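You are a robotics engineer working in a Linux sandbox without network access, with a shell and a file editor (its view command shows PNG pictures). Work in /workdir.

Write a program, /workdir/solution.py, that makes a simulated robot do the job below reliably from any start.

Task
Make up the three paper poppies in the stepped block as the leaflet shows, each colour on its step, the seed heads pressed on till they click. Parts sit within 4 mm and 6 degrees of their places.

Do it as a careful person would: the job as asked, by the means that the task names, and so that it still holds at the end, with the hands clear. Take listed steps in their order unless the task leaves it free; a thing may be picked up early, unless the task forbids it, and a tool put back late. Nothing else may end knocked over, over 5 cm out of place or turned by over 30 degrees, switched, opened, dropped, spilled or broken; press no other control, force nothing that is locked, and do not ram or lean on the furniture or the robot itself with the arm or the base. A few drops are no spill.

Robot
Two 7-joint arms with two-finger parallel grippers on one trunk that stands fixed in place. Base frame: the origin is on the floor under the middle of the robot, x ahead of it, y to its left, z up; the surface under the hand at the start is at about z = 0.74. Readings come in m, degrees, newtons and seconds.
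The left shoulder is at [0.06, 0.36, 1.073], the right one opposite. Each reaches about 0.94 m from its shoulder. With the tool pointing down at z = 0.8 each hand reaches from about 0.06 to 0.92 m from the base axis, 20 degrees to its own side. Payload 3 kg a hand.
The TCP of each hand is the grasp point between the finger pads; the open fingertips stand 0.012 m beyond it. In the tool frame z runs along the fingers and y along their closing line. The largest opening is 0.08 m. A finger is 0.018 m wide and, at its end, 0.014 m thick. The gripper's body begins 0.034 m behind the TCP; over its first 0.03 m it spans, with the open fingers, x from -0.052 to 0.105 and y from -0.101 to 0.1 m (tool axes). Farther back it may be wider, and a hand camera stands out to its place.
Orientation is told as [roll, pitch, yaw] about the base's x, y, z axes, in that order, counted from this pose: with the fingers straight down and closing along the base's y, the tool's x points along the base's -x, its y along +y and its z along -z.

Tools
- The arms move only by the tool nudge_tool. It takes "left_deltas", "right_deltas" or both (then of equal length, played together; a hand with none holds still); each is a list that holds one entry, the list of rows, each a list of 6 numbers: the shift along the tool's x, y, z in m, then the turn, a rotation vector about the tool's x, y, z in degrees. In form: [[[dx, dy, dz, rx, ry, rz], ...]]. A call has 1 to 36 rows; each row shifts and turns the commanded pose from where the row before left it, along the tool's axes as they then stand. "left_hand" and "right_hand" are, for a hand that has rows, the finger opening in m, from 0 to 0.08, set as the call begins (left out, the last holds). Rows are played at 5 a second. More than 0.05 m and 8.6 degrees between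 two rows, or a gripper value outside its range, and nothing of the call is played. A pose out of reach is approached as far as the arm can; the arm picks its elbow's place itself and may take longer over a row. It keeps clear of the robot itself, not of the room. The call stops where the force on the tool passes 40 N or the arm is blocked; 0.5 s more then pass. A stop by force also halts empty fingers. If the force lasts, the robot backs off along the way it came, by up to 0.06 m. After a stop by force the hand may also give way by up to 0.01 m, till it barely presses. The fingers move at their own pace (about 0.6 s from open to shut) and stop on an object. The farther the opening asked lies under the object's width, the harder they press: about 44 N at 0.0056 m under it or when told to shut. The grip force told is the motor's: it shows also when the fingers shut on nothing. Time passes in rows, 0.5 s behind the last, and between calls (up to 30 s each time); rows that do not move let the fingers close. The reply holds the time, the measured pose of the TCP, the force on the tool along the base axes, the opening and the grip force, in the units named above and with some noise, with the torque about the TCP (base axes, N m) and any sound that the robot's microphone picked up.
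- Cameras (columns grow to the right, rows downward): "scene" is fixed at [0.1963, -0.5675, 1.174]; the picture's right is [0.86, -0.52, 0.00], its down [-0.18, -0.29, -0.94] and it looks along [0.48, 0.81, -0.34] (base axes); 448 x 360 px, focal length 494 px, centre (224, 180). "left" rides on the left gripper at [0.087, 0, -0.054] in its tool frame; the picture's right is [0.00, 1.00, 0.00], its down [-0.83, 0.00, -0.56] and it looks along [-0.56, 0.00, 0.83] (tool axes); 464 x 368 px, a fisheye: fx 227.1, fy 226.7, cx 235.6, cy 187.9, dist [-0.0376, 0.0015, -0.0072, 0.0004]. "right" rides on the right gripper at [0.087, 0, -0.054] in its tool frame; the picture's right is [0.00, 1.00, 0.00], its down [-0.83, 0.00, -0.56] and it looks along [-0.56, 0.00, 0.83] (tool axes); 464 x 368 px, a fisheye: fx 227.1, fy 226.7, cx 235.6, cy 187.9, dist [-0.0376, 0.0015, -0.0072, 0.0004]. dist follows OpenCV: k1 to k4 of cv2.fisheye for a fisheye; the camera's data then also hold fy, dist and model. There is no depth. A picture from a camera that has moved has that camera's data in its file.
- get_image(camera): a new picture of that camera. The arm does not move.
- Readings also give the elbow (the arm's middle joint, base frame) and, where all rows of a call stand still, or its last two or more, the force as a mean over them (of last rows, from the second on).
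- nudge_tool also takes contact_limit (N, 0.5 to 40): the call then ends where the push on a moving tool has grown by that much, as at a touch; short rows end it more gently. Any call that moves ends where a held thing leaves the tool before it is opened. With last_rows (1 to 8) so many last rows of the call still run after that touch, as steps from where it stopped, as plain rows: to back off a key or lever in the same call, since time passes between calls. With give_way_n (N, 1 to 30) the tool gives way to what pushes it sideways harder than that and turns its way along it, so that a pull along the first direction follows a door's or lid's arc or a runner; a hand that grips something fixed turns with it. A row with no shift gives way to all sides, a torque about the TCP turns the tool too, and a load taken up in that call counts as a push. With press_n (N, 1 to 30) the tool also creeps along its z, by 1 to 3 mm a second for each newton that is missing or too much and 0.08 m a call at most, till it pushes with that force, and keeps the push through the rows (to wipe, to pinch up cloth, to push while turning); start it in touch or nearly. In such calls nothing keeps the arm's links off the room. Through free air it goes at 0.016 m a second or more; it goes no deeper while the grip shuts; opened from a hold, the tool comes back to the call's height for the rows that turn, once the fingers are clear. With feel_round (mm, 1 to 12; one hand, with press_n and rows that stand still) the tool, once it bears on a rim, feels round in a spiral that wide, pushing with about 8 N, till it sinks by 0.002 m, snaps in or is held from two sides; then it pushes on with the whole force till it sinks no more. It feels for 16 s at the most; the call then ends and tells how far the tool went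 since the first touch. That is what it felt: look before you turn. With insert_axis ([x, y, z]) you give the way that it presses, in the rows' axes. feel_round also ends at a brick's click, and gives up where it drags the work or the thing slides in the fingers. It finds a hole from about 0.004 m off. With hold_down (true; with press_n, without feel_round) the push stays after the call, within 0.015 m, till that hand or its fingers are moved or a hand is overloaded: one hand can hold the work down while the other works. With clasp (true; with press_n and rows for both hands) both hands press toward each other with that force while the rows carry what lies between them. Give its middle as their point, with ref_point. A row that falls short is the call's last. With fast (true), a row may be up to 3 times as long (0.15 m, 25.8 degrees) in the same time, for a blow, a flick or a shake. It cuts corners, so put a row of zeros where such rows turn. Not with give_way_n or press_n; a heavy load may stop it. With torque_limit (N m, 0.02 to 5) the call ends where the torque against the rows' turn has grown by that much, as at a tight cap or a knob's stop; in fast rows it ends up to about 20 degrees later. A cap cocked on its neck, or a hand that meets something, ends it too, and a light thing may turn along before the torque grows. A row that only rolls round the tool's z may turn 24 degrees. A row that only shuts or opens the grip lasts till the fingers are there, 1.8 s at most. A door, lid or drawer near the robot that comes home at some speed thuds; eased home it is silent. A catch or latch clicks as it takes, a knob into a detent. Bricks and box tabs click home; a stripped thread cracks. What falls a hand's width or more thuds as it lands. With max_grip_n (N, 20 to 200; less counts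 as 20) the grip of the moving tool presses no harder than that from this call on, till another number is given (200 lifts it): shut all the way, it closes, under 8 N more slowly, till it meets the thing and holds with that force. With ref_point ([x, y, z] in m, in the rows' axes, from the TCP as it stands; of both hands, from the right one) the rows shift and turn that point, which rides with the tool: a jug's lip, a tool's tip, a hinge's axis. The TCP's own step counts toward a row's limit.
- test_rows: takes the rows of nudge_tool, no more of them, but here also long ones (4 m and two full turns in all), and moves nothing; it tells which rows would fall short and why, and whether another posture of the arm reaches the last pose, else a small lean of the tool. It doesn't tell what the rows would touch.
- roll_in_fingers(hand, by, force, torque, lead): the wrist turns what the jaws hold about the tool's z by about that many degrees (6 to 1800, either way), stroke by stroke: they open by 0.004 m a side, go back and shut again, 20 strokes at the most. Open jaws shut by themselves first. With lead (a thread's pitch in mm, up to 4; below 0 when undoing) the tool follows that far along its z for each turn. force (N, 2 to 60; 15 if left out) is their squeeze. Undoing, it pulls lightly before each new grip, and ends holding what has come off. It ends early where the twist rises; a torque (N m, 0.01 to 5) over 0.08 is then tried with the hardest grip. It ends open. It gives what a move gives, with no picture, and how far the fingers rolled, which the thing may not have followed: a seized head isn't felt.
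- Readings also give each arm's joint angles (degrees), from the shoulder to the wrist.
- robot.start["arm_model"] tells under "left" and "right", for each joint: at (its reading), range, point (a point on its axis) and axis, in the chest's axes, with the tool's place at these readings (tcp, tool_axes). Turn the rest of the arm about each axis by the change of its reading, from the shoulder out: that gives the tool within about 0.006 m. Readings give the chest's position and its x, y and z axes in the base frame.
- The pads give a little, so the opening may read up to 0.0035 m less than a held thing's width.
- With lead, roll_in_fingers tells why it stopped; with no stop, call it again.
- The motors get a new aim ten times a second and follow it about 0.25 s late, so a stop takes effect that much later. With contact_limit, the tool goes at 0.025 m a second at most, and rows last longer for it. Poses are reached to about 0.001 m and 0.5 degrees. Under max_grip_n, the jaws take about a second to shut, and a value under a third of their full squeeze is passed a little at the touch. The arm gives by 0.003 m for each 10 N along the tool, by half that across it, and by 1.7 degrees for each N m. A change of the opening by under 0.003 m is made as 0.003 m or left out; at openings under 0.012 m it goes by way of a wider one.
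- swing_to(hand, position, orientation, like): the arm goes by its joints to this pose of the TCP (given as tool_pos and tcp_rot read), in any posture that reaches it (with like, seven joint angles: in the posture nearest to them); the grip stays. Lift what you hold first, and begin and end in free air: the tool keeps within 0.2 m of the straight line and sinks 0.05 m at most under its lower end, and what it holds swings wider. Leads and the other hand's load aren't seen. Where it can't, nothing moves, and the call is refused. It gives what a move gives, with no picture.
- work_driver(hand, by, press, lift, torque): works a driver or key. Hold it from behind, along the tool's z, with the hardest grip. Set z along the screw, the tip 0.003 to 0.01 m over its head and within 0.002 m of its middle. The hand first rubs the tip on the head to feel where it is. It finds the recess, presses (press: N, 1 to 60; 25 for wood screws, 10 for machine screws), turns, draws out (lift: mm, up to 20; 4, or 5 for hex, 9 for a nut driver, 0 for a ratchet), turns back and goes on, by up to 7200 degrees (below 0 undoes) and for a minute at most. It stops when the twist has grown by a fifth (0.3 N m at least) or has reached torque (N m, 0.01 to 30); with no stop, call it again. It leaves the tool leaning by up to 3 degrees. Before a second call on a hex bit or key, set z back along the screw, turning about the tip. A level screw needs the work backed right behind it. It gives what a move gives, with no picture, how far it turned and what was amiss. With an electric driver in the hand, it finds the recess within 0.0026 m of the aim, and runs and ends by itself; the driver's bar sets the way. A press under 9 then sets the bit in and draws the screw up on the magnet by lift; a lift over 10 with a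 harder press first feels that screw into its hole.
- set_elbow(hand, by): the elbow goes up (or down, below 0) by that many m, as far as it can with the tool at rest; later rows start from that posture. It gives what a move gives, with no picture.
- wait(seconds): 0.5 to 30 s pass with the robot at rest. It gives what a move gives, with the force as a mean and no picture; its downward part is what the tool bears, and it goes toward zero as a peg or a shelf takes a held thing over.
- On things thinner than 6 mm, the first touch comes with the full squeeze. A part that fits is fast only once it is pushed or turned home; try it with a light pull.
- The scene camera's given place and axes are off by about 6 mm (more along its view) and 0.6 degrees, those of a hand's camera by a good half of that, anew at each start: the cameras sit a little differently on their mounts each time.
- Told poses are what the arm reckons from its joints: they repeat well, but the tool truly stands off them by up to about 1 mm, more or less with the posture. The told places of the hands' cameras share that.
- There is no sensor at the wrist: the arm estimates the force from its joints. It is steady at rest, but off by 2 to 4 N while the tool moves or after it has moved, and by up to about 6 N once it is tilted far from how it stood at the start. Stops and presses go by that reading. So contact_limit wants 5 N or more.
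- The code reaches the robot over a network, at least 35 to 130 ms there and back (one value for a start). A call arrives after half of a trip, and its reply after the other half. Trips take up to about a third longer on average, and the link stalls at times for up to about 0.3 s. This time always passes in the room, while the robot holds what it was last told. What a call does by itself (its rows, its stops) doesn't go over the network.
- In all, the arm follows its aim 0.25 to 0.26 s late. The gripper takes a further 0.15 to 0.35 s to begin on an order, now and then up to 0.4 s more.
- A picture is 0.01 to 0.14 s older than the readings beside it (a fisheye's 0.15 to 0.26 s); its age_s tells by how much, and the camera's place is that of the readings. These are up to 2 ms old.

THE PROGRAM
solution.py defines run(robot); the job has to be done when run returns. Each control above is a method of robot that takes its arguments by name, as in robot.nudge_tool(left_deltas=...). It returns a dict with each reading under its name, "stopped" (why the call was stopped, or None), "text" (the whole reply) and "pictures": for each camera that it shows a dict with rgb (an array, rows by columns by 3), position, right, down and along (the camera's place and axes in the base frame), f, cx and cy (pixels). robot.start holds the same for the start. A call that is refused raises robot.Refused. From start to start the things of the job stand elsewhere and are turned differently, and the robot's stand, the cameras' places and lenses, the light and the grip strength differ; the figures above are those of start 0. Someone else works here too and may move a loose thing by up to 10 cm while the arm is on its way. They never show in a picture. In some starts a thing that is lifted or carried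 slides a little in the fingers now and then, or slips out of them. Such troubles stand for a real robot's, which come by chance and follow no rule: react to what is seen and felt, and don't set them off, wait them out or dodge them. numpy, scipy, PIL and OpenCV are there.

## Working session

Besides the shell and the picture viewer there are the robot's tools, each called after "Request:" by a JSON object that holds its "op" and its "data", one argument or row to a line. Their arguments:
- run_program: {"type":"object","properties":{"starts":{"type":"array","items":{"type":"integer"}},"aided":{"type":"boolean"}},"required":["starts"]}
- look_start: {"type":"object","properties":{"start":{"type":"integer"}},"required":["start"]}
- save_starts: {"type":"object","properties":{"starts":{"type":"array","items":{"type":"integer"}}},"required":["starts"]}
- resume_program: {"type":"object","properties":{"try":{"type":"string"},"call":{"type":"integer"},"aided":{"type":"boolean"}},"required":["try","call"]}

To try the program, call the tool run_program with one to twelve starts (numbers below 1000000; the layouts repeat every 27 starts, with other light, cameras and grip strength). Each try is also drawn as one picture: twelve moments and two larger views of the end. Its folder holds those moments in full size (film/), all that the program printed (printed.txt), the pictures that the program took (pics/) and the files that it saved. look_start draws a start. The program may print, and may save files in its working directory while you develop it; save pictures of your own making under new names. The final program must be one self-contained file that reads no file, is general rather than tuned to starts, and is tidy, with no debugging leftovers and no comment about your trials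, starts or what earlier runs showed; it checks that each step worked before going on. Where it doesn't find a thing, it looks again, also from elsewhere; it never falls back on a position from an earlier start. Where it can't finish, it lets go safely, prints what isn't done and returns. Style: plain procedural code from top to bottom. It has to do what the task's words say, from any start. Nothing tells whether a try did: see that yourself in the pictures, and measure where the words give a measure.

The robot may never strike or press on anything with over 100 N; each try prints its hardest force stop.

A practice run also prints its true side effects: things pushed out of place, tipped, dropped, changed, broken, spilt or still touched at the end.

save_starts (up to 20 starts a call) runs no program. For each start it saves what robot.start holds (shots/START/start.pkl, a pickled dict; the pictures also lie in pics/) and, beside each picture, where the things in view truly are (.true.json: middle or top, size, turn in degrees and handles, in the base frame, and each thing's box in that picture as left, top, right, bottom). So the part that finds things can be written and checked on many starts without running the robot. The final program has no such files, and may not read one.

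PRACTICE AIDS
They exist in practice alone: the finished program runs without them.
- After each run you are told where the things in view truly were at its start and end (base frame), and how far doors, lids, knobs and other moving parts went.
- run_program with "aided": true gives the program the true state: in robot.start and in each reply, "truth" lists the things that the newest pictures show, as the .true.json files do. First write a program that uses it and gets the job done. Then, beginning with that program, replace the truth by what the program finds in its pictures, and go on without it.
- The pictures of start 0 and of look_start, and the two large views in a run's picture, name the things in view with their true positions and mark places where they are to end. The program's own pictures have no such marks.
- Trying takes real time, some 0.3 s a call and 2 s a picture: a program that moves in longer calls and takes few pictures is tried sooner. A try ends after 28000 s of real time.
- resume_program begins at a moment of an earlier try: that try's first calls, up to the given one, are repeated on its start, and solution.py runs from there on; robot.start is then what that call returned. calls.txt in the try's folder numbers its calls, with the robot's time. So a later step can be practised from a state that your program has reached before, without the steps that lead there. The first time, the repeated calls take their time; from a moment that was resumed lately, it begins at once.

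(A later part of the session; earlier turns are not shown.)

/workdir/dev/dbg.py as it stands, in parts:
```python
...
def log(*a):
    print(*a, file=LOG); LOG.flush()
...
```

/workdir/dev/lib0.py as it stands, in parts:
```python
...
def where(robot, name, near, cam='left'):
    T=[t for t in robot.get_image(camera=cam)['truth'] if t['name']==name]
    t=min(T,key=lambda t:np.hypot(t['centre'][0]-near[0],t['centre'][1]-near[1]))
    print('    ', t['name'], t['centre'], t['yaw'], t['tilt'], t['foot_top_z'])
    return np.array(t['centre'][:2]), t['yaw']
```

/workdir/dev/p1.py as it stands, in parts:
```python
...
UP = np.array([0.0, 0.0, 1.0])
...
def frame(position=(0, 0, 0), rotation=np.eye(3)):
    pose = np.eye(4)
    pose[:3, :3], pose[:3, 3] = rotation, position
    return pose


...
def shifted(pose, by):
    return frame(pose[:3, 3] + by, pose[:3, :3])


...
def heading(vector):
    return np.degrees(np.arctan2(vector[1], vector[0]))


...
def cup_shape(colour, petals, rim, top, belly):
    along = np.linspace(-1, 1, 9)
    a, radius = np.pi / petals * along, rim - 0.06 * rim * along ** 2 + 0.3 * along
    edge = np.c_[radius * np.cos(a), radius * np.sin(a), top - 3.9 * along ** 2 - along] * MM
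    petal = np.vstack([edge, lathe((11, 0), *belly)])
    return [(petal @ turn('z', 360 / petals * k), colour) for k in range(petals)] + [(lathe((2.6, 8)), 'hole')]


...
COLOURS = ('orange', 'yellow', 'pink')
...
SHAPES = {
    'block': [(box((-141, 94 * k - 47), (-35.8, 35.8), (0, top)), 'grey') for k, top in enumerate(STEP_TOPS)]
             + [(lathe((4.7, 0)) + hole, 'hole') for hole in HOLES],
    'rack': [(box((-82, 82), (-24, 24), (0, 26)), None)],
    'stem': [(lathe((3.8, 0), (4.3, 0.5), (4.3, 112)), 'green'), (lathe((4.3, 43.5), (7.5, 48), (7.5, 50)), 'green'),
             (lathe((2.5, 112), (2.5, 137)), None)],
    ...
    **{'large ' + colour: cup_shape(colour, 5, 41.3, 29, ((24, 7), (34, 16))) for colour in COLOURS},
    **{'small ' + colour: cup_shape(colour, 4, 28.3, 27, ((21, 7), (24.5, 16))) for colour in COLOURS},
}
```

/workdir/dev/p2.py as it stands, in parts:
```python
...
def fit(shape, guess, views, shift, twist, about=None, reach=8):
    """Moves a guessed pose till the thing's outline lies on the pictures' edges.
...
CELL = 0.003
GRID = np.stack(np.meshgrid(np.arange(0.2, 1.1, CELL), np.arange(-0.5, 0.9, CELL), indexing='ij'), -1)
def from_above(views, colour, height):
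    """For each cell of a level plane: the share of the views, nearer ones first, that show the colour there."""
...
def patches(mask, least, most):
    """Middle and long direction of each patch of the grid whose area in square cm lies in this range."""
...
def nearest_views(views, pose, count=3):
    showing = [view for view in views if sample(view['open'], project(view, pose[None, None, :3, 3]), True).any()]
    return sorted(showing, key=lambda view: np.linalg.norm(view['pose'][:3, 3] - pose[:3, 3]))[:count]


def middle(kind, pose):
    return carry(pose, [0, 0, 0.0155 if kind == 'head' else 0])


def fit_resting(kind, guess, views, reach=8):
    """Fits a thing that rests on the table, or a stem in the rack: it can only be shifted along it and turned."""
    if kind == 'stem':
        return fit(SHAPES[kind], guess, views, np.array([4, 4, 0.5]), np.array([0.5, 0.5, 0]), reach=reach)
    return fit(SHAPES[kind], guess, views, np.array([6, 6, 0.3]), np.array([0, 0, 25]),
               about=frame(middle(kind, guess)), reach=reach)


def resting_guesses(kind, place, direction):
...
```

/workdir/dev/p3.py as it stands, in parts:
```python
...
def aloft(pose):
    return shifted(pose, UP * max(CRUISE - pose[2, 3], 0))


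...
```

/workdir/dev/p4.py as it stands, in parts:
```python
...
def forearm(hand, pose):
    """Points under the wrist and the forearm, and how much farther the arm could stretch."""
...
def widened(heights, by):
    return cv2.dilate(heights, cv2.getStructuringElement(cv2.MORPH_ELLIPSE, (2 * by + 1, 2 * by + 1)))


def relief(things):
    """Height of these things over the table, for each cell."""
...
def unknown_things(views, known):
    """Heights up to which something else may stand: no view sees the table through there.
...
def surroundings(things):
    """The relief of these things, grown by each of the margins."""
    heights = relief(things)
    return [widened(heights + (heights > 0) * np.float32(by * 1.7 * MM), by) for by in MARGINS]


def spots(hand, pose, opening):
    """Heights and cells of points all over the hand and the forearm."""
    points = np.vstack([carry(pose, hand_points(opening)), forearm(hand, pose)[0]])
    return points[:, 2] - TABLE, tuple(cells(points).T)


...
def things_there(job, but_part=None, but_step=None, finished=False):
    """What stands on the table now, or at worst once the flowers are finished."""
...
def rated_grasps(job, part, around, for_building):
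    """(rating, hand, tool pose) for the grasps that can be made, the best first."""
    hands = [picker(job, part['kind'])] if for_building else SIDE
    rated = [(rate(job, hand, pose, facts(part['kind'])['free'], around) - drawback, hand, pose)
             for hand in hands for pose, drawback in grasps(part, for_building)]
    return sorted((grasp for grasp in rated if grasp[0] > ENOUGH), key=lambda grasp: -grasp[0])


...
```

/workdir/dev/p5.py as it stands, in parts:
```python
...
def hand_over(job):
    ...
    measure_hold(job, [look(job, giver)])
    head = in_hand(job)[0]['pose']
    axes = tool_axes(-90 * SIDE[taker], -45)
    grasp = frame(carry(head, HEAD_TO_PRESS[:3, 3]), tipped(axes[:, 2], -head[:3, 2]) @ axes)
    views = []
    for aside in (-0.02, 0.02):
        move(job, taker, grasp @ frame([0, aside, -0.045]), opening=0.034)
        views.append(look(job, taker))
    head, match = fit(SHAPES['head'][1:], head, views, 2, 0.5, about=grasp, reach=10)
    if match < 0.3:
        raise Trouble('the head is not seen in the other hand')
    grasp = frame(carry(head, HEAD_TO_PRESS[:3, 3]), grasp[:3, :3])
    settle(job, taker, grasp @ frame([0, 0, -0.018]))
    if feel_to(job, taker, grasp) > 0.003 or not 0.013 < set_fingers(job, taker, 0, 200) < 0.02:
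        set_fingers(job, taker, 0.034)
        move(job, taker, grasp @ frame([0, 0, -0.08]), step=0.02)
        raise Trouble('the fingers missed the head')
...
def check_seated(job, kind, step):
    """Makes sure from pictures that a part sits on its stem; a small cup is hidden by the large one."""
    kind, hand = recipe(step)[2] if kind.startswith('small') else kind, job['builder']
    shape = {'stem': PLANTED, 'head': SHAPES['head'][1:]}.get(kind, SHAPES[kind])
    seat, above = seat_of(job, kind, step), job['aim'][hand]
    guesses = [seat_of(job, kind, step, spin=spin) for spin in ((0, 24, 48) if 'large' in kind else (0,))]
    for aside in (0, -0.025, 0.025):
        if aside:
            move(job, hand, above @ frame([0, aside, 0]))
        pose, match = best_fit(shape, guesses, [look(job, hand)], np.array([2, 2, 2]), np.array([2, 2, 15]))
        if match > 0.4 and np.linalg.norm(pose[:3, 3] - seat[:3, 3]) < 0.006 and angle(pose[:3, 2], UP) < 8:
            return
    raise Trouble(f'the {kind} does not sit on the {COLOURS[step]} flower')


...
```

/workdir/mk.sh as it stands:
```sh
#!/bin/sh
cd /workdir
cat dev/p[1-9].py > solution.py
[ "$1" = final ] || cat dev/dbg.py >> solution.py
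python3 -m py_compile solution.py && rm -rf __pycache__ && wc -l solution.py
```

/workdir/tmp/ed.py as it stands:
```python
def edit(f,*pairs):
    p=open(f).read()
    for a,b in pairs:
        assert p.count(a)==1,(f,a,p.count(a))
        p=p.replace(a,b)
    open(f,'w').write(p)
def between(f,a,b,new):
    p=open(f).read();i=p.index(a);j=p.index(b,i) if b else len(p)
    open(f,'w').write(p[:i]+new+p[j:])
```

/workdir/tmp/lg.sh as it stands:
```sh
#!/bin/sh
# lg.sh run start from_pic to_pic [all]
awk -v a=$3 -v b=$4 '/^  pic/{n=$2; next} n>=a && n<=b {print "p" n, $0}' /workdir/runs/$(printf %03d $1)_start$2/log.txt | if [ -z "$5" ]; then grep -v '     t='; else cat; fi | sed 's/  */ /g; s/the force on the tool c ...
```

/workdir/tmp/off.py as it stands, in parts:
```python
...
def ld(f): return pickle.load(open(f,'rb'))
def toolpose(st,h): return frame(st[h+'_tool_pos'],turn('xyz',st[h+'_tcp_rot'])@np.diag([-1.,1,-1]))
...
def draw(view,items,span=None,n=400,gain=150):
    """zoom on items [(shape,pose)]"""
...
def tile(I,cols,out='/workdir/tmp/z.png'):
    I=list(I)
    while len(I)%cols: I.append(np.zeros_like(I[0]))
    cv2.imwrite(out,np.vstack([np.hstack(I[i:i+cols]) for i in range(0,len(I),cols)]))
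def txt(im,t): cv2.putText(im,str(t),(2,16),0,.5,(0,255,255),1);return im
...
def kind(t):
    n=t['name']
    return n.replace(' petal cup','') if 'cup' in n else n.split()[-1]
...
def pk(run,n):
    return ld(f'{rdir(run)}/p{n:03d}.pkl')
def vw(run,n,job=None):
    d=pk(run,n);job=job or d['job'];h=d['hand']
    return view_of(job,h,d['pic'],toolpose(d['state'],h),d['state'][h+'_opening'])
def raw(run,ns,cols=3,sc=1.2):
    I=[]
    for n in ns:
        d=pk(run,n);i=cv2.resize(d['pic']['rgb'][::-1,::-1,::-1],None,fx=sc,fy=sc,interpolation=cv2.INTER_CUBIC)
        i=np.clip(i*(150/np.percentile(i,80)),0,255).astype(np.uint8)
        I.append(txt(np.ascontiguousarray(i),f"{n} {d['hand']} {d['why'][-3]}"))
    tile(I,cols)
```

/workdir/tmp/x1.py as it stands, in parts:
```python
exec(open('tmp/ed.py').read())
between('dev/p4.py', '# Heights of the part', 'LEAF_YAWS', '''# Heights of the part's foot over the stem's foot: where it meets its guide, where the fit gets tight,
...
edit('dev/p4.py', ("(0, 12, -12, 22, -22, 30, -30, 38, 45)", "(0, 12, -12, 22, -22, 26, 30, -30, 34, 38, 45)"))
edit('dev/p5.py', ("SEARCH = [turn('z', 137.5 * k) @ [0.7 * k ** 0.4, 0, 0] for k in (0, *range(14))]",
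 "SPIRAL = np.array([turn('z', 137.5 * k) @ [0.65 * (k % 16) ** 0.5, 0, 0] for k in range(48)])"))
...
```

Request:
{"op": "resume_program", "data": {
  "try": "029_start76",
  "call": 26,
  "aided": true
}}

```text
start 76: the program ran to its end; ended at 113 s after 28 calls; force stops 0; side effects: none; picture: runs/033_start76/film.png
truly, at the start (base frame, m): stepped block middle [0.667, 0.28, 0.767], turned -90.0 degrees; poppy stem middle [0.808, 0.047, 0.814], turned -85.0 degrees; leaf collar middle [0.405, 0.313, 0.751], turned -100.0 degrees; large orange petal cup middle [0.672, 0.022, 0.754], turned -171.0 degrees; small orange petal cup middle [0.532, 0.354, 0.753], turned 159.0 degrees; poppy stem middle [0.812, -0.005, 0.814], turned -85.0 degrees; leaf collar middle [0.378, 0.091, 0.751], turned -86.0 degrees; large yellow petal cup middle [0.446, 0.51, 0.754], turned -113.0 degrees; small yellow petal cup middle [0.528, 0.237, 0.753], turned 130.0 degrees; poppy stem middle [0.816, -0.056, 0.814], turned -85.0 degrees; leaf collar middle [0.526, 0.144, 0.751], turned 34.0 degrees; large pink petal cup middle [0.77, 0.392, 0.754], turned -15.0 degrees; small pink petal cup middle [0.791, 0.295, 0.753], turned -173.0 degrees; seed head middle [0.665, -0.092, 0.749], turned 138.0 degrees; seed head middle [0.573, -0.079, 0.749], turned -66.0 degrees; seed head middle [0.806, -0.132, 0.749], turned 116.0 degrees
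truly, at the end (base frame, m): stepped block middle [0.667, 0.28, 0.767], turned -90.0 degrees; poppy stem middle [0.808, 0.047, 0.814], turned -85.0 degrees; leaf collar middle [0.405, 0.313, 0.751], turned -100.0 degrees; large orange petal cup middle [0.672, 0.022, 0.754], turned -171.0 degrees; small orange petal cup middle [0.532, 0.354, 0.753], turned 159.0 degrees; poppy stem middle [0.812, -0.005, 0.814], turned -85.0 degrees; leaf collar middle [0.378, 0.091, 0.751], turned -86.0 degrees; large yellow petal cup middle [0.446, 0.51, 0.754], turned -113.0 degrees; small yellow petal cup middle [0.528, 0.237, 0.753], turned 130.0 degrees; poppy stem middle [0.816, -0.056, 0.814], turned -85.0 degrees; leaf collar middle [0.526, 0.144, 0.751], turned 34.0 degrees; large pink petal cup middle [0.77, 0.392, 0.754], turned -15.0 degrees; small pink petal cup middle [0.791, 0.295, 0.753], turned -173.0 degrees; seed head middle [0.513, -0.052, 0.755], turned -25.0 degrees; seed head middle [0.426, -0.033, 0.756], turned -30.0 degrees; seed head middle [0.806, -0.132, 0.749], turned 116.0 degrees
0 0.0171 [ 0.2 -0.1 -1. ] [('head', (665, -92, 749), 138, 90), ('head', (426, -33, 756), -30, 170), ('head', (806, -132, 749), 116, 90)]
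180 0.0171 [-0.2  0.1  1. ] [('head', (513, -52, 755), -25, 0), ('head', (426, -33, 756), -30, 170), ('head', (806, -132, 749), 116, 90)]
```

```bash
cd /workdir; ./mk.sh; tail -2 runs/033_start76/calls.txt | cut -c1-150
```

```text
1358 solution.py
53 110.7 s nudge_tool
54 112.7 s nudge_tool
```

Request:
{"op": "resume_program", "data": {
  "try": "033_start76",
  "call": 54,
  "aided": true
}}

```text
start 76: the program ran to its end; ended at 2935 s after 1631 calls; force stops 0; side effects: none; picture: runs/034_start76/film.png
truly, at the start (base frame, m): stepped block middle [0.667, 0.28, 0.767], turned -90.0 degrees; poppy stem middle [0.808, 0.047, 0.814], turned -85.0 degrees; leaf collar middle [0.405, 0.313, 0.751], turned -100.0 degrees; large orange petal cup middle [0.672, 0.022, 0.754], turned -171.0 degrees; small orange petal cup middle [0.532, 0.354, 0.753], turned 159.0 degrees; poppy stem middle [0.812, -0.005, 0.814], turned -85.0 degrees; leaf collar middle [0.378, 0.091, 0.751], turned -86.0 degrees; large yellow petal cup middle [0.446, 0.51, 0.754], turned -113.0 degrees; small yellow petal cup middle [0.528, 0.237, 0.753], turned 130.0 degrees; poppy stem middle [0.816, -0.056, 0.814], turned -85.0 degrees; leaf collar middle [0.526, 0.144, 0.751], turned 34.0 degrees; large pink petal cup middle [0.77, 0.392, 0.754], turned -15.0 degrees; small pink petal cup middle [0.791, 0.295, 0.753], turned -173.0 degrees; seed head middle [0.665, -0.092, 0.749], turned 138.0 degrees; seed head middle [0.573, -0.079, 0.749], turned -66.0 degrees; seed head middle [0.806, -0.132, 0.749], turned 116.0 degrees
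truly, at the end (base frame, m): stepped block middle [0.667, 0.28, 0.767], turned -90.0 degrees; poppy stem middle [0.668, 0.186, 0.814], turned -91.0 degrees; leaf collar middle [0.668, 0.28, 0.819], turned -144.0 degrees; large orange petal cup middle [0.666, 0.374, 0.896], turned -131.0 degrees; small orange petal cup middle [0.667, 0.374, 0.903], turned 175.0 degrees; poppy stem middle [0.667, 0.28, 0.826], turned -70.0 degrees; leaf collar middle [0.668, 0.186, 0.807], turned -69.0 degrees; large yellow petal cup middle [0.668, 0.279, 0.884], turned -129.0 degrees; small yellow petal cup middle [0.667, 0.279, 0.891], turned 81.0 degrees; poppy stem middle [0.667, 0.374, 0.838], turned -80.0 degrees; leaf collar middle [0.667, 0.374, 0.831], turned 122.0 degrees; large pink petal cup middle [0.668, 0.186, 0.872], turned -56.0 degrees; small pink petal cup middle [0.668, 0.186, 0.879], turned -174.0 degrees; seed head middle [0.514, -0.052, 0.755], turned -30.0 degrees; seed head middle [0.668, 0.186, 0.89], turned 102.0 degrees; seed head middle [0.668, 0.28, 0.902], turned -37.0 degrees
collar: something is in the way at the head
collar: the right hand did not get there: stopped in row 6 (right hand): the force on the tool changed by as much as was asked; the commanded pose now lies on the row's line, as far along as the tool got
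collar: something is in the way at the head
collar: the right hand did not get there: stopped in row 6 (right hand): the force on the tool changed by as much as was asked; the commanded pose now lies on the row's line, as far along as the tool got
collar: the right hand did not get there: stopped in row 6 (right hand): the force on the tool changed by as much as was asked; the commanded pose now lies on the row's line, as far along as the tool got
head: the right hand did not get there: stopped in row 6 (right hand): the force on the tool changed by as much as was asked; the commanded pose now lies on the row's line, as far along as the tool got
head: the right hand did not get there: stopped in row 6 (right hand): the force on the tool changed by as much as was asked; the commanded pose now lies on the row's line, as far along as the tool got
head: no head is to be seen
head: no head is to be seen
head: no head is to be seen
head: no head is to be seen
head: no head is to be seen
head: no head is to be seen
Not done: the head of the orange flower is not on, nor what comes after it
cpu 203 pics 530 calls 925
```

```bash
cd /workdir; grep -v '     t=' runs/034_start76/log.txt | awk '/^  pic/{n=$2; next} {print "p" n, $0}' | grep -i "head\|SURVEYED\|TROUBLE" | sed 's/  */ /g' | cut -c1-190 | head -70
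```

```text
p33 SURVEYED 14 of 15 [array([-0.3, 3.2, 1.1]), array([ 4. , -0.9, -1.4])]
p33 TAKE head at [427.7 -35. 771.1] build=False [(3.1, 'r', -240, 34), (3.1, 'r', 90, 34), (3.1, 'l', -120, 34)]
p34 close head v1 m0.64 moved [-1.6 1.4 -0. ] est-true [ 0.2 -0.6 -0.4] tilt 180.0/170 yaw 138/-30.0
p35 close head v2 m0.55 moved [ 1.8 -1.2 0. ] est-true [ 1.9 -1.7 -0.4] tilt 180.0/170 yaw 143/-30.0
p35 DOWN head
p36 close head v1 m0.90 moved [ -1.5 -12.1 -15.5] est-true [-0.4 -2.2 -0. ] tilt 90.0/90 yaw 77/-13.0
p60 TAKE head at [ 811.6 -146.7 749.1] build=False [(-0.5, 'r', -264, 12), (-1.4, 'r', -264, 0), (-2.1, 'r', -84, 0)]
p61 close head v1 m0.68 moved [ 0.6 -1.2 -0. ] est-true [-0.1 -1.7 0. ] tilt 90.0/90 yaw 114/116.0
p61 TROUBLE something is in the way at the head match 0.04477611940298507
p94 SURVEYED 11 of 12 [array([-0.3, 3.2, 1.1]), array([ 4. , -0.9, -1.4])]
p94 TAKE head at [ 811.8 -146.8 749. ] build=False [(-1.1, 'r', -85, 0), (-1.8, 'r', -85, 12), (-1.9, 'r', -265, 12)]
p94 TROUBLE the right hand did not get there: stopped in row 6 (right hand): the force on the tool changed by as much as was asked; the commanded pose now lies on the row's line, as far alon
p127 SURVEYED 11 of 12 [array([-0.3, 3.2, 1.1]), array([ 4. , -0.9, -1.4])]
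p127 TAKE head at [ 812.2 -146.4 749.1] build=False [(-1.4, 'r', -262, 12), (-2.6, 'r', -262, 0), (-3.1, 'r', -82, 12)]
p128 close head v1 m0.88 moved [ 0.3 -1.6 -0. ] est-true [-0.1 -2. 0.1] tilt 90.0/90 yaw 115/116.0
p128 TROUBLE something is in the way at the head match 0.11594202898550725
p161 SURVEYED 11 of 12 [array([-0.3, 3.2, 1.1]), array([ 4. , -0.9, -1.4])]
p167 TAKE head at [ 811.8 -146.8 748.9] build=False [(-2.4, 'r', -84, 0), (-3.0, 'r', -84, 12), (-3.2, 'r', 36, 0)]
p167 TROUBLE the right hand did not get there: stopped in row 6 (right hand): the force on the tool changed by as much as was asked; the commanded pose now lies on the row's line, as far alo
p200 SURVEYED 10 of 11 [array([-0.3, 3.2, 1.1]), array([ 4. , -0.9, -1.4])]
p200 TAKE head at [ 812.1 -146.7 748.9] build=False [(-2.5, 'r', 36, 0), (-3.3, 'r', -264, 12), (-3.4, 'r', -224, 0)]
p200 TROUBLE the right hand did not get there: stopped in row 6 (right hand): the force on the tool changed by as much as was asked; the commanded pose now lies on the row's line, as far alo
p233 SURVEYED 10 of 11 [array([-0.3, 3.2, 1.1]), array([ 4. , -0.9, -1.4])]
p278 TAKE head at [ 436.6 -162.9 748.5] build=True [(4.0, 'r', 77, 0)]
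p279 close head v1 m0.91 moved [-1.1 -0.9 0.1] est-true [ 0. -1.7 -0.4] tilt 90.0/90 yaw 77/-13.0
p280 close head v2 m0.76 moved [-0.1 -0.1 -0. ] est-true [-0. -1.8 -0.4] tilt 90.0/90 yaw 77/-13.0
p281 hold head m0.86 at [ 4.5 -0. 4.2] change [ 0. -0. -1.1] 6.5deg est-true [-0.1 -1.1 -2.3] tilt 51.5/46 yaw 90/61.0
p283 PUT head 2 call 533
p285 hold head m0.81 at [ 0.5 -0.1 31.4] change [ 0. -0.1 0.9] 0.2deg est-true [ 0.1 1.2 -1.3] tilt 0.2/5 yaw 145/98.0
p285 probe head True taps 1 off [0. 0.] err [-0.1 -0.1 0.5] z -5.9
p286 seated m0.73 head est-true [-1. -0.3 -2.1] tilt 0.0/0 yaw 179/102.0
p286 TAKE head at [ 812. -146.6 748.9] build=True [(-5.9, 'r', -243, 0)]
p286 TROUBLE the right hand did not get there: stopped in row 6 (right hand): the force on the tool changed by as much as was asked; the commanded pose now lies on the row's line, as far alo
p319 SURVEYED 1 of 2 [array([-0.3, 3.2, 1.1]), array([ 4. , -0.9, -1.4])]
p319 TAKE head at [ 811.7 -147.5 749.1] build=True [(-7.4, 'r', -244, 0)]
p319 TROUBLE the right hand did not get there: stopped in row 6 (right hand): the force on the tool changed by as much as was asked; the commanded pose now lies on the row's line, as far alo
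p352 SURVEYED 1 of 2 [array([-0.3, 3.2, 1.1]), array([ 4. , -0.9, -1.4])]
p352 TAKE head at [ 811.9 -147. 749.2] build=True []
p352 TAKE head at [ 811.9 -147. 749.2] build=False [(-4.4, 'r', -84, 12), (-4.8, 'r', -84, 0), (-5.1, 'r', -44, 0)]
p353 close head v1 m0.85 moved [ 0.7 0.2 -0.1] est-true [-0.4 -1. 0.1] tilt 90.0/90 yaw 117/116.0
p354 close head v2 m0.66 moved [ 0.2 -0. -0.1] est-true [-0.3 -1.1 0. ] tilt 90.0/90 yaw 117/116.0
p354 DOWN head
p355 close head v1 m0.74 moved [ 5. -5.8 0. ] est-true [ 0.3 -1.2 0.1] tilt 90.0/90 yaw 143/53.0
p355 TAKE head at [699.7 -78.5 749.1] build=True [(3.7, 'r', -217, 0)]
p356 close head v1 m0.96 moved [ 0.5 -0.2 0.1] est-true [ 0.9 -1.4 0.1] tilt 90.0/90 yaw 143/53.0
p357 close head v2 m0.88 moved [ 0.3 -0.2 -0. ] est-true [ 1.2 -1.6 0.1] tilt 90.0/90 yaw 143/53.0
p358 hold head m0.53 at [ 4. -0. 4.7] change [ 0. -0. 0.1] 0.3deg est-true [ 1. -1.8 -0.6] tilt 45.1/46 yaw 90/-59.0
p360 PUT head 1 call 673
p362 hold head m1.00 at [ 0.5 -0.1 30.8] change [ 0. -0.1 0.6] 0.2deg est-true [-2.1 2.3 -0.2] tilt 0.4/0 yaw 106/-38.0
p362 probe head False taps 3 off [ 0.1 -1.2] err [-0. 0.2 -0.1] z 3.3
p364 hold head m1.00 at [ 0.5 -0.1 31.1] change [-0.1 -0.1 -0.2] 0.6deg est-true [-1.1 2.4 0.4] tilt 0.8/0 yaw -91/-38.0
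p364 probe head True taps 1 off [0.9 1.2] err [-0.1 0.6 -0.4] z -5.9
p365 seated m0.71 head est-true [-1.6 0.1 -2.3] tilt 0.0/0 yaw -179/-37.0
p365 TROUBLE no head is to be seen match 0.7058823529411765
p398 SURVEYED 0 of 1 [array([-0.3, 3.2, 1.1]), array([ 4. , -0.9, -1.4])]
p398 TROUBLE no head is to be seen match 0.3333333333333333
p431 SURVEYED 0 of 1 [array([-0.3, 3.2, 1.1]), array([ 4. , -0.9, -1.4])]
p431 TROUBLE no head is to be seen match 0.2777777777777778
p464 SURVEYED 0 of 1 [array([-0.3, 3.2, 1.1]), array([ 4. , -0.9, -1.4])]
p464 TROUBLE no head is to be seen match 0.24719101123595505
p497 SURVEYED 0 of 1 [array([-0.3, 3.2, 1.1]), array([ 4. , -0.9, -1.4])]
p497 TROUBLE no head is to be seen match 0.28888888888888886
p530 SURVEYED 0 of 1 [array([-0.3, 3.2, 1.1]), array([ 4. , -0.9, -1.4])]
p530 TROUBLE no head is to be seen match 0.2696629213483146
```

```bash
cd /workdir/tmp; W=200 ./lg.sh 34 76 60 61 all | tail -8; W=200 ./lg.sh 34 76 94 94 all | tail -22 | head -8;  W=200 ./lg.sh 34 76 127 128 all | grep -A8 TAKE; cat > t9.py <<'E'
from off import *
from jb import *
run=(34,76)
raw(run,[10,11,61,128,353,354],3,1.0)
T={}
for n in range(1,34):
    for t in pk(run,n)['truth']: T[t['name'],tuple(t['centre'])]=t
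for t in T.values():
    if t['centre'][1]<-.05: print(t['name'],t['centre'],t['size'],t['yaw'],t['tilt'],t['foot_top_z'])
E
python3 t9.py
```

```text
p61 t=501 r n=7 feel_to [ 806.4 -132.1 774.4] [-0.1, 12.1, 93.5] F [0.8, 1.1, 0.7] op 0.0441 stopped in row 3 (right hand): TOUCH
p61 feel short [ 0.5 0.6 18.8]
p61 TROUBLE something is in the way at the head match 0.04477611940298507
p61 t=502 l n=2 recover [ 420.7 499.8 1050.5] [0.0, 0.2, 0.0] F [0.1, -0.1, 1.9] op 0.022 
p61 t=507 r n=19 recover [ 805.2 -134. 1022.6] [0.0, 12.0, 93.5] F [1.1, 0.6, 0.2] op 0.0441 ['right hand out of reach, approached as far as the arm can: row 18 (row 18: the arm is stretched; short by
p61 SURVEY
p61 t=511 r n=16 move [ 420.9 -501.1 1049.9] [0.3, 0.1, 0.3] F [0.8, 0.5, 1.1] op 0.0441 
p61 t=513 l n=7 move [ 419.9 299.5 1050.4] [0.1, 0.2, 0.0] F [-0.3, -0.4, 1.2] op 0.022 
p94 SURVEYED 11 of 12 [array([-0.3, 3.2, 1.1]), array([ 4. , -0.9, -1.4])]
p94 TAKE head at [ 811.8 -146.8 749. ] build=False [(-1.1, 'r', -85, 0), (-1.8, 'r', -85, 12), (-1.9, 'r', -265, 12)]
p94 t=665 r n=24 move [ 805.5 -133.1 1030.2] [0.1, -0.1, -84.6] F [0.3, -0.1, 0.6] op 0.0441 
p94 t=676 r n=7 move [ 806.1 -132. 816.2] [0.2, -0.4, -84.6] F [2.2, 1.3, 2.8] op 0.0441 stopped in row 6 (right hand): TOUCH
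p94 TROUBLE the right hand did not get there: stopped in row 6 (right hand): TOUCH
p94 t=677 l n=2 recover [ 420.4 499.8 1050.6] [-0.3, -0.1, -0.2] F [0.3, 0.3, 2.3] op 0.022 
p94 t=681 r n=16 recover [ 806.5 -134.9 1030.4] [-0.1, 0.6, -84.6] F [3.0, -0.2, 1.1] op 0.0441 
p94 SURVEY
p127 TAKE head at [ 812.2 -146.4 749.1] build=False [(-1.4, 'r', -262, 12), (-2.6, 'r', -262, 0), (-3.1, 'r', -82, 12)]
p127 t=836 r n=5 move [ 805. -130.8 1029.9] [-0.1, 12.0, 98.6] F [0.6, -0.3, 0.5] op 0.0441 
p127 t=846 r n=7 move [ 805.1 -131.6 796.1] [-0.2, 12.0, 98.6] F [2.0, 0.6, 1.4] op 0.0441 
p128 close head v1 m0.88 moved [ 0.3 -1.6 -0. ] est-true [-0.1 -2. 0.1] tilt 90.0/90 yaw 115/116.0
p128 t=848 r n=2 move [ 805.8 -132.5 789.9] [-0.2, 12.0, 95.3] F [1.0, -0.5, -0.5] op 0.0441 
p128 t=849 r n=10 feel_to [ 806.9 -132.6 773. ] [-0.1, 12.1, 95.4] F [3.1, 0.3, 1.5] op 0.0441 stopped in row 6 (right hand): TOUCH
p128 t=850 r n=2 feel_to [ 806.3 -131.9 774.1] [-0.3, 12.0, 95.3] F [1.8, -0.6, 2.4] op 0.0441 
p128 t=852 r n=6 feel_to [ 806.7 -132.3 773.3] [-0.1, 12.1, 95.4] F [1.1, -0.9, 1.1] op 0.0441 stopped in row 3 (right hand): TOUCH
p128 feel short [ 0.9 0.7 17.7]
poppy stem [0.816, -0.056, 0.814] [0.016, 0.016, 0.137] -85.0 0 [0.746, 0.883]
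seed head [0.514, -0.052, 0.755] [0.018, 0.018, 0.031] -30.0 0 [0.74, 0.771]
seed head [0.806, -0.132, 0.749] [0.018, 0.018, 0.031] 116.0 90 [0.74, 0.758]
```

View /workdir/tmp/z.png

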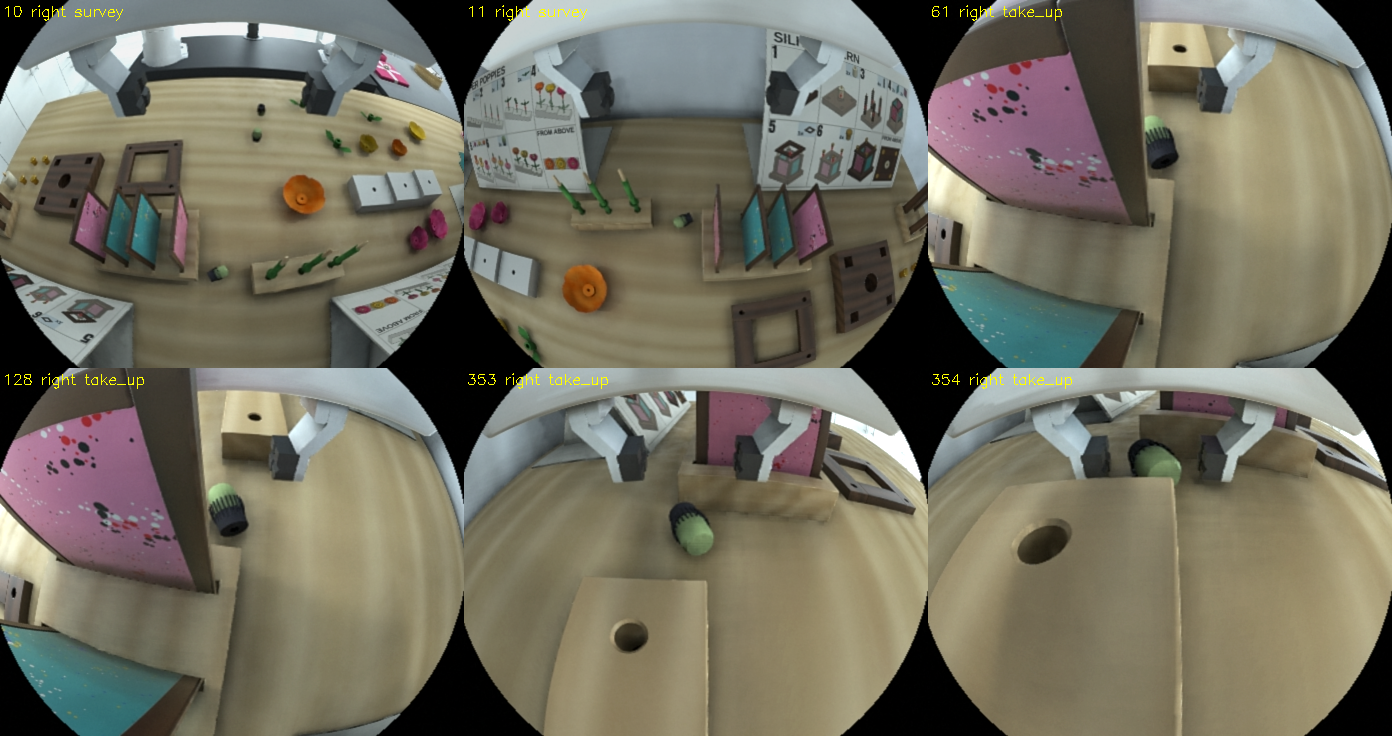

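```bash
cd /workdir/tmp; cat > t9.py <<'E'
from off import *
from jb import *
run=(34,76)
job=pk(run,34)['job']
V=[vw(run,m,job) for m in range(1,34)]
pickle.dump((job,V),open('X.pkl','wb'))
def crop(a): return a[int((.6-.2)/CELL):int((1.05-.2)/CELL),0:int(.55/CELL)][::-1,::-1]
I=[]
for vs in (V[:11],V):
    S=[from_above(vs,'table',z) for z in np.arange(0.04,0.26,0.04)]
    for th in (0,0.1):
        L=np.cumprod([s<=th for s in S],0).sum(0)
        I.append(txt(cv2.resize(cv2.applyColorMap((crop(L)*42).astype(np.uint8),cv2.COLORMAP_TURBO),None,fx=2.4,fy=2.4,interpolation=0),f'{len(vs)} th{th}'))
    L=np.sum([s<=0 for s in S],0)
    I.append(txt(cv2.resize(cv2.applyColorMap((crop(L)*42).astype(np.uint8),cv2.COLORMAP_TURBO),None,fx=2.4,fy=2.4,interpolation=0),f'{len(vs)} sum'))
tile(I,3)
E
python3 t9.py
```

```text
(no output)
```

View /workdir/tmp/z.png

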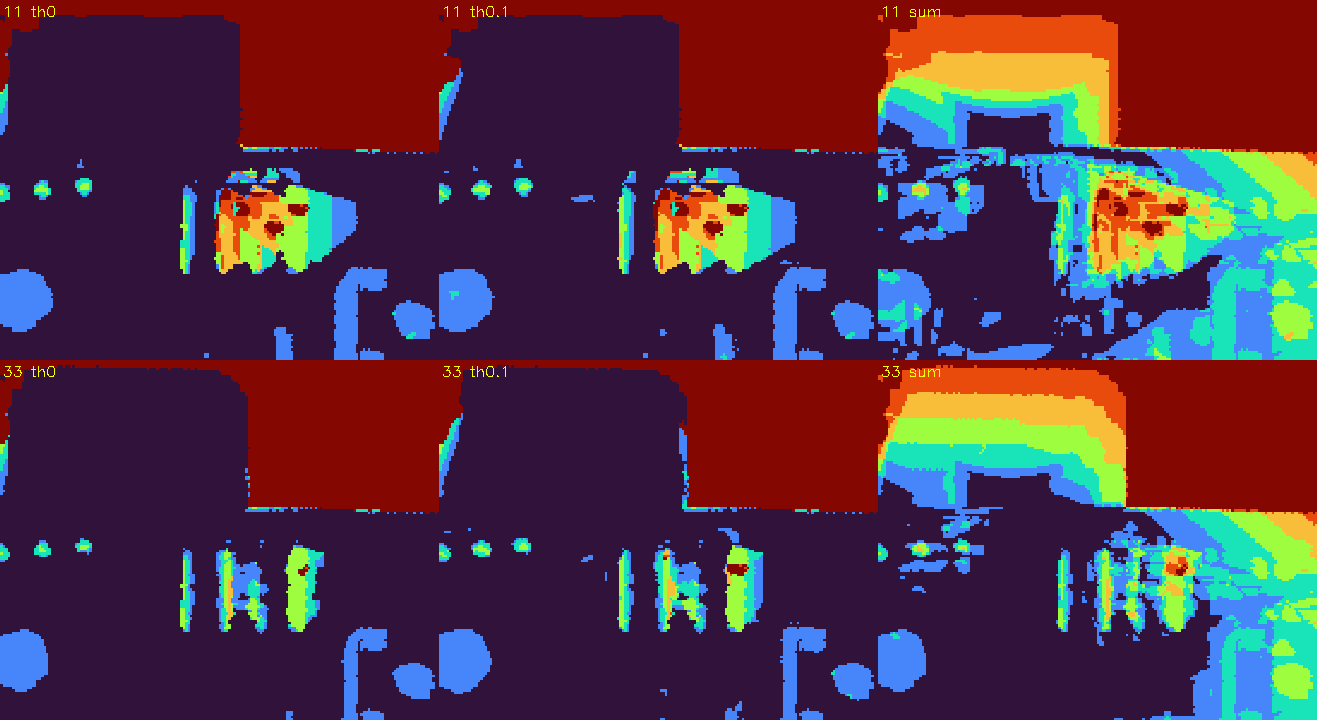

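```bash
cd /workdir/tmp; cat > t10.py <<'E'
from off import *
job,V=ld('X.pkl')
job['tried']=[]
p=[p for p in job['loose'] if p['kind']=='head' and p['pose'][0,3]>.7][0]
def heights(views,known):
    layers = np.cumprod([from_above(views, 'table', z) == 0 for z in np.arange(0.04, 0.26, 0.04)], 0).sum(0)
    layers[(widened(relief(known), 7) > 0) | (GRID[..., 0] < 0.36)] = 0
    leaning = np.where(GRID[..., 0] > 0.83, 2.7 * CELL * np.cumsum(layers > 0, 0), np.inf)
    return np.where(layers > 0, np.minimum(0.04 * layers, leaning) + 0.02, 0).astype(np.float32)
for vs in (V[:11],V):
    job['unknown']=unknown_things(vs,things_there(job)); H=heights(vs,things_there(job))
    ar=surroundings([t for t in things_there(job,p) if t['kind']!='stem'])
    print(len(vs))
    for R,hand,pose in rated_grasps(job,p,ar,False)[:14]:
        h,at=spots(hand,pose,.044)
        room=sum((h > level[at]).all() for level in ar)
        print(f"{R:.1f} {hand[0]} yaw {heading(pose[:3,1])-90:.0f} p {np.degrees(np.arcsin(pose[2,0])):.0f} room {room} slack {forearm(hand,aloft(pose))[1]*1000:.0f} depth {[round(float(np.maximum(l[at]-h,0).max())*1000) for l in [H]+job['unknown']]} n {[int((l[at]>h).sum()) for l in [H]+job['unknown']]}", len(h))
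E
python3 t10.py
```

```text
11
-2.1 r yaw -84 p 0 room 4 slack 9 depth [46, 86, 92, 138] n [14, 50, 232, 524] 3158
-2.3 r yaw -84 p -12 room 3 slack 0 depth [0, 74, 76, 134] n [0, 3, 37, 225] 3158
-3.0 r yaw -264 p 12 room 4 slack 0 depth [179, 179, 182, 184] n [1, 16, 92, 296] 3158
-3.4 r yaw -244 p 12 room 2 slack 17 depth [89, 90, 139, 184] n [28, 63, 166, 494] 3158
-3.5 r yaw -244 p 26 room 1 slack 24 depth [84, 87, 91, 157] n [1, 7, 55, 279] 3158
-3.7 r yaw -244 p 22 room 1 slack 22 depth [84, 87, 90, 169] n [3, 15, 77, 325] 3158
-3.8 r yaw 36 p 0 room 2 slack 9 depth [81, 81, 161, 212] n [58, 134, 296, 636] 3158
-3.9 r yaw -64 p -12 room 2 slack 17 depth [89, 90, 104, 137] n [28, 66, 183, 479] 3158
-3.9 r yaw -264 p 0 room 4 slack 9 depth [201, 201, 201, 201] n [29, 83, 293, 588] 3158
-4.0 r yaw -64 p -22 room 1 slack 22 depth [84, 87, 90, 136] n [3, 15, 70, 287] 3158
-4.2 r yaw -84 p 12 room 4 slack 17 depth [86, 96, 104, 216] n [79, 237, 547, 958] 3158
-4.3 r yaw -244 p 0 room 2 slack 9 depth [92, 92, 161, 201] n [83, 149, 353, 775] 3158
-4.8 r yaw -64 p 0 room 2 slack 9 depth [92, 92, 131, 172] n [85, 158, 375, 740] 3158
-6.2 r yaw -264 p -12 room 4 slack 17 depth [220, 222, 222, 222] n [109, 296, 617, 1020] 3158
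33
-0.5 r yaw -264 p 12 room 4 slack 0 depth [19, 59, 60, 134] n [1, 12, 72, 290] 3158
-1.4 r yaw -264 p 0 room 4 slack 9 depth [46, 81, 92, 138] n [17, 70, 268, 556] 3158
-2.1 r yaw -84 p 0 room 4 slack 9 depth [46, 86, 92, 138] n [13, 50, 226, 492] 3158
-2.3 r yaw -84 p -12 room 3 slack 0 depth [0, 74, 76, 134] n [0, 3, 37, 221] 3158
-3.2 r yaw -264 p -12 room 4 slack 17 depth [93, 102, 102, 142] n [68, 207, 490, 860] 3158
-3.3 r yaw -244 p 12 room 2 slack 17 depth [89, 90, 104, 137] n [24, 60, 162, 472] 3158
-3.4 r yaw -244 p 26 room 1 slack 24 depth [0, 84, 91, 135] n [0, 5, 55, 274] 3158
-3.5 r yaw 36 p 0 room 2 slack 9 depth [81, 81, 92, 138] n [53, 130, 269, 531] 3158
-3.6 r yaw -244 p 22 room 1 slack 22 depth [84, 87, 90, 136] n [2, 12, 76, 320] 3158
-3.7 r yaw -84 p 12 room 4 slack 17 depth [86, 96, 96, 130] n [61, 186, 433, 796] 3158
-3.9 r yaw -64 p -12 room 2 slack 17 depth [89, 90, 104, 137] n [24, 63, 182, 475] 3158
-4.0 r yaw -64 p -22 room 1 slack 22 depth [84, 87, 90, 136] n [2, 12, 70, 283] 3158
-4.2 r yaw -244 p 0 room 2 slack 9 depth [92, 92, 115, 138] n [81, 140, 325, 689] 3158
-4.7 r yaw -264 p -22 room 4 slack 24 depth [115, 118, 121, 161] n [96, 307, 740, 1200] 3158
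```

```bash
cd /workdir/tmp; cat > t11.py <<'E'
from off import *
job,V=ld('X.pkl')
job2=pk((24,14),119)['job']; V2=[vw((24,14),m,job2) for m in range(108,119)]
I=[]
for vs,xy in ((V[:11],(.514,-.052)),(V[11:22],(.514,-.052)),(V[22:],(.514,-.052)),(V2,(.524,.145)),(V[:11],(.426,-.033)),(V[:11],(.806,-.132))):
    s=from_above(vs,'pale',.012)
    P=[p for p,_ in patches((s>.5)&(GRID[...,0]>.3),.5,9) if np.linalg.norm(p-xy)<.03]
    print(xy,'patch',[(p-xy)*1000 for p in P])
    place=P[0] if P else xy
    G=resting_guesses('head',place,0)
    near=nearest_views(vs,shifted(G[0],UP*.012))
    for v in near:
        v['seed']=cv2.morphologyEx(v['dark']|v['pale'],cv2.MORPH_CLOSE,np.ones((5,5),np.uint8))
    out=[]
    def f(shape,g):
        for _ in range(2): g,m=fit(shape,g,near,np.array([6,6,.3]),np.array([0,0,25]),about=frame(middle('head',g)),reach=6)
        return g,m
    print('  full',[round(float(f(SHAPES['head'],g)[1]),2) for g in G])
    g,m=f(SHAPES['head'][1:],G[6]);print('  pale',round(m,2),(g[:2,3]-xy)*1000)
    I+=[draw(v,[(SHAPES['head'][1:],g)],span=50,n=200) for v in near]
    sh=[(p,'seed') for p,_ in SHAPES['head']]
    print('  seed',[round(float(f(sh,g)[1]),2) for g in G])
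tile(I,6)
E
python3 t11.py
```

```text
(0.514, -0.052) patch [array([-0.54, -2.02])]
  full [0.35, 0.29, 0.24, 0.29, 0.36, 0.33, 0.32, 0.18]
  pale 0.71 [-0.81 -1.53]
  seed [0.37, 0.44, 0.37, 0.43, 0.35, 0.4, 0.71, 0.68]
(0.514, -0.052) patch [array([-1.17,  0.05])]
  full [0.32, 0.33, 0.13, 0.24, 0.23, 0.27, 0.34, 0.15]
  pale 0.62 [ 0.51 -1.13]
  seed [0.33, 0.43, 0.37, 0.37, 0.38, 0.48, 0.72, 0.7]
(0.514, -0.052) patch [array([-1.25, -0.83])]
  full [0.27, 0.24, 0.26, 0.32, 0.3, 0.3, 0.39, 0.17]
  pale 0.76 [-0.25 -1.31]
  seed [0.48, 0.44, 0.44, 0.41, 0.37, 0.43, 0.82, 0.8]
(0.524, 0.145) patch [array([-0.66, -0.37])]
  full [0.23, 0.23, 0.25, 0.26, 0.27, 0.23, 0.53, 0.22]
  pale 0.57 [-2.05 -1.84]
  seed [0.48, 0.42, 0.38, 0.42, 0.4, 0.45, 0.94, 0.82]
(0.426, -0.033) patch [array([-8.12,  4.  ])]
  full [0.12, 0.41, 0.35, 0.27, 0.25, 0.1, 0.42, 0.94]
  pale 0.24 [-5.25  5.76]
  seed [0.35, 0.46, 0.44, 0.3, 0.57, 0.47, 0.98, 0.97]
(0.806, -0.132) patch [array([-3.47,  3.47])]
  full [0.25, 0.72, 0.71, 0.72, 0.21, 0.28, 0.42, 0.47]
  pale 0.38 [-1.78  5.43]
  seed [0.21, 0.89, 0.89, 0.31, 0.78, 0.78, 0.45, 0.49]
```

View /workdir/tmp/z.png

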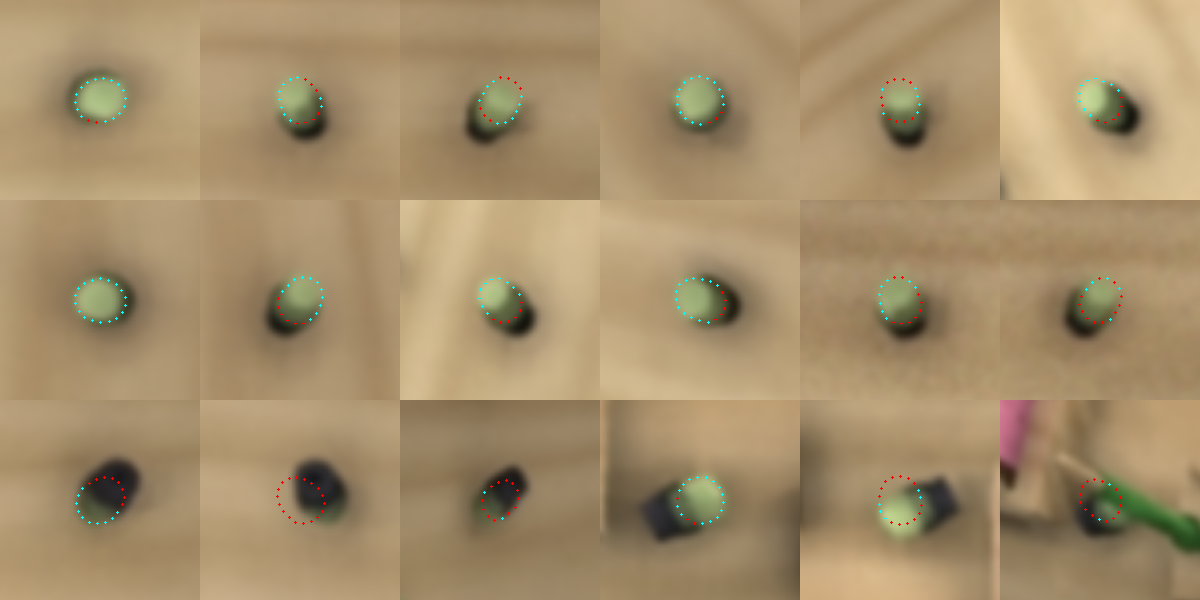

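```bash
cd /workdir; python3 - <<'E'
exec(open('tmp/ed.py').read())
edit('dev/p2.py',("""    return fit(SHAPES[kind], guess, views, np.array([6, 6, 0.3]), np.array([0, 0, 25]),
               about=frame(middle(kind, guess)), reach=reach)
""","""    shape = PALE_END if kind == 'head' and guess[2, 2] > 0.9 else SHAPES[kind]
    return fit(shape, guess, views, np.array([6, 6, 0.3]), np.array([0, 0, 25]),
               about=frame(middle(kind, guess)), reach=reach)
"""))
edit('dev/p1.py',("""    **{'small ' + colour: cup_shape(colour, 4, 28.3, 27, ((21, 7), (24.5, 16))) for colour in COLOURS},
}
""","""    **{'small ' + colour: cup_shape(colour, 4, 28.3, 27, ((21, 7), (24.5, 16))) for colour in COLOURS},
}
PALE_END = SHAPES['head'][1:]
"""))
edit('dev/p5.py',("fit(SHAPES['head'][1:], head,","fit(PALE_END, head,"),("'head': SHAPES['head'][1:]}","'head': PALE_END}"))
E
cd tmp; cat > t12.py <<'E'
from off import *
import re
from multiprocessing import Pool
def one(d):
    out=[];n=0
    if not os.path.exists(d+'/p001.pkl'): return out
    run=(int(os.path.basename(d)[:3]),int(d.split('start')[1]))
    for l in open(d+'/log.txt'):
        m=re.match(r'  pic (\d+)',l)
        if m:n=int(m.group(1))
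        if l.startswith('  close head v1'):
            D=pk(run,n);h=D['hand'];T=toolpose(D['state'],h)
            t=min([t for t in D['truth'] if kind(t)=='head'],key=lambda t:np.linalg.norm(np.array(t['centre'])-T[:3,3]))
            v=[vw(run,n)]
            P=[p for p in D['job']['loose'] if p['kind']=='head']
            p=min(P,key=lambda p:np.linalg.norm(p['pose'][:3,3]-T[:3,3]))['pose']
            G=[p]+resting_guesses('head',middle('head',p)[:2],heading(p[:3,2]))
            M=[fit_resting('head',g,v,12)[1] for g in G]
            out.append((run,n,t['tilt'],max(M[:7]),M[7],M[8]))
    return out
ds=sorted(glob.glob('/workdir/runs/02[0489]_*'))+glob.glob('/workdir/runs/034*')
R=sum(Pool(2).map(one,ds),[])
R.sort(key=lambda r:r[3]-max(r[4:]))
print(len(R))
for r in R[:14]: print(r[:3],np.round(r[3:],2))
E
python3 t12.py
```

```text
multiprocessing.pool.RemoteTraceback: 
"""
Traceback (most recent call last):
  File "/workdir/tmp/t12.py", line 12, in one
    D=pk(run,n);h=D['hand'];T=toolpose(D['state'],h)
  File "/workdir/tmp/off.py", line 72, in pk
    return ld(f'{rdir(run)}/p{n:03d}.pkl')
  File "/workdir/tmp/off.py", line 5, in ld
    def ld(f): return pickle.load(open(f,'rb'))
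                                  ~~~~^^^^^^^^
FileNotFoundError: [Errno 2] No such file or directory: '/workdir/runs/020_start15/p034.pkl'
"""

The above exception was the direct cause of the following exception:

Traceback (most recent call last):
  File "/workdir/tmp/t12.py", line 22, in <module>
    R=sum(Pool(2).map(one,ds),[])
          ~~~~~~~~~~~^^^^^^^^
FileNotFoundError: [Errno 2] No such file or directory: '/workdir/runs/020_start15/p034.pkl'
```

```bash
cd /workdir/tmp; sed -i "s/if l.startswith('  close head v1'):/if l.startswith('  close head v1') and os.path.exists(d+'\/p%03d.pkl'%n):/" t12.py; python3 t12.py 2>&1 | tail -20; df -h /workdir | tail -1; du -sh ../runs
```

```text
137
((34, 76), 34, 170) [0.64 0.17 0.62]
((24, 5), 59, 90) [0.79 0.68 0.39]
((29, 60), 39, 90) [0.81 0.67 0.4 ]
((29, 60), 41, 90) [0.88 0.6  0.55]
((29, 69), 20, 90) [0.79 0.19 0.49]
((28, 22), 14, 90) [0.81 0.05 0.49]
((29, 60), 14, 90) [0.87 0.5  0.11]
((29, 54), 14, 90) [0.97 0.59 0.13]
((29, 76), 14, 90) [0.88 0.02 0.49]
((29, 57), 21, 90) [0.9  0.51 0.19]
((34, 76), 61, 90) [0.68 0.27 0.04]
((24, 10), 28, 90) [0.8  0.37 0.14]
((28, 22), 65, 90) [0.96 0.51 0.19]
((29, 60), 50, 90) [0.86 0.17 0.4 ]
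/dev/vda        252G  4.1G   78G   5% /
2.5G	../runs
```

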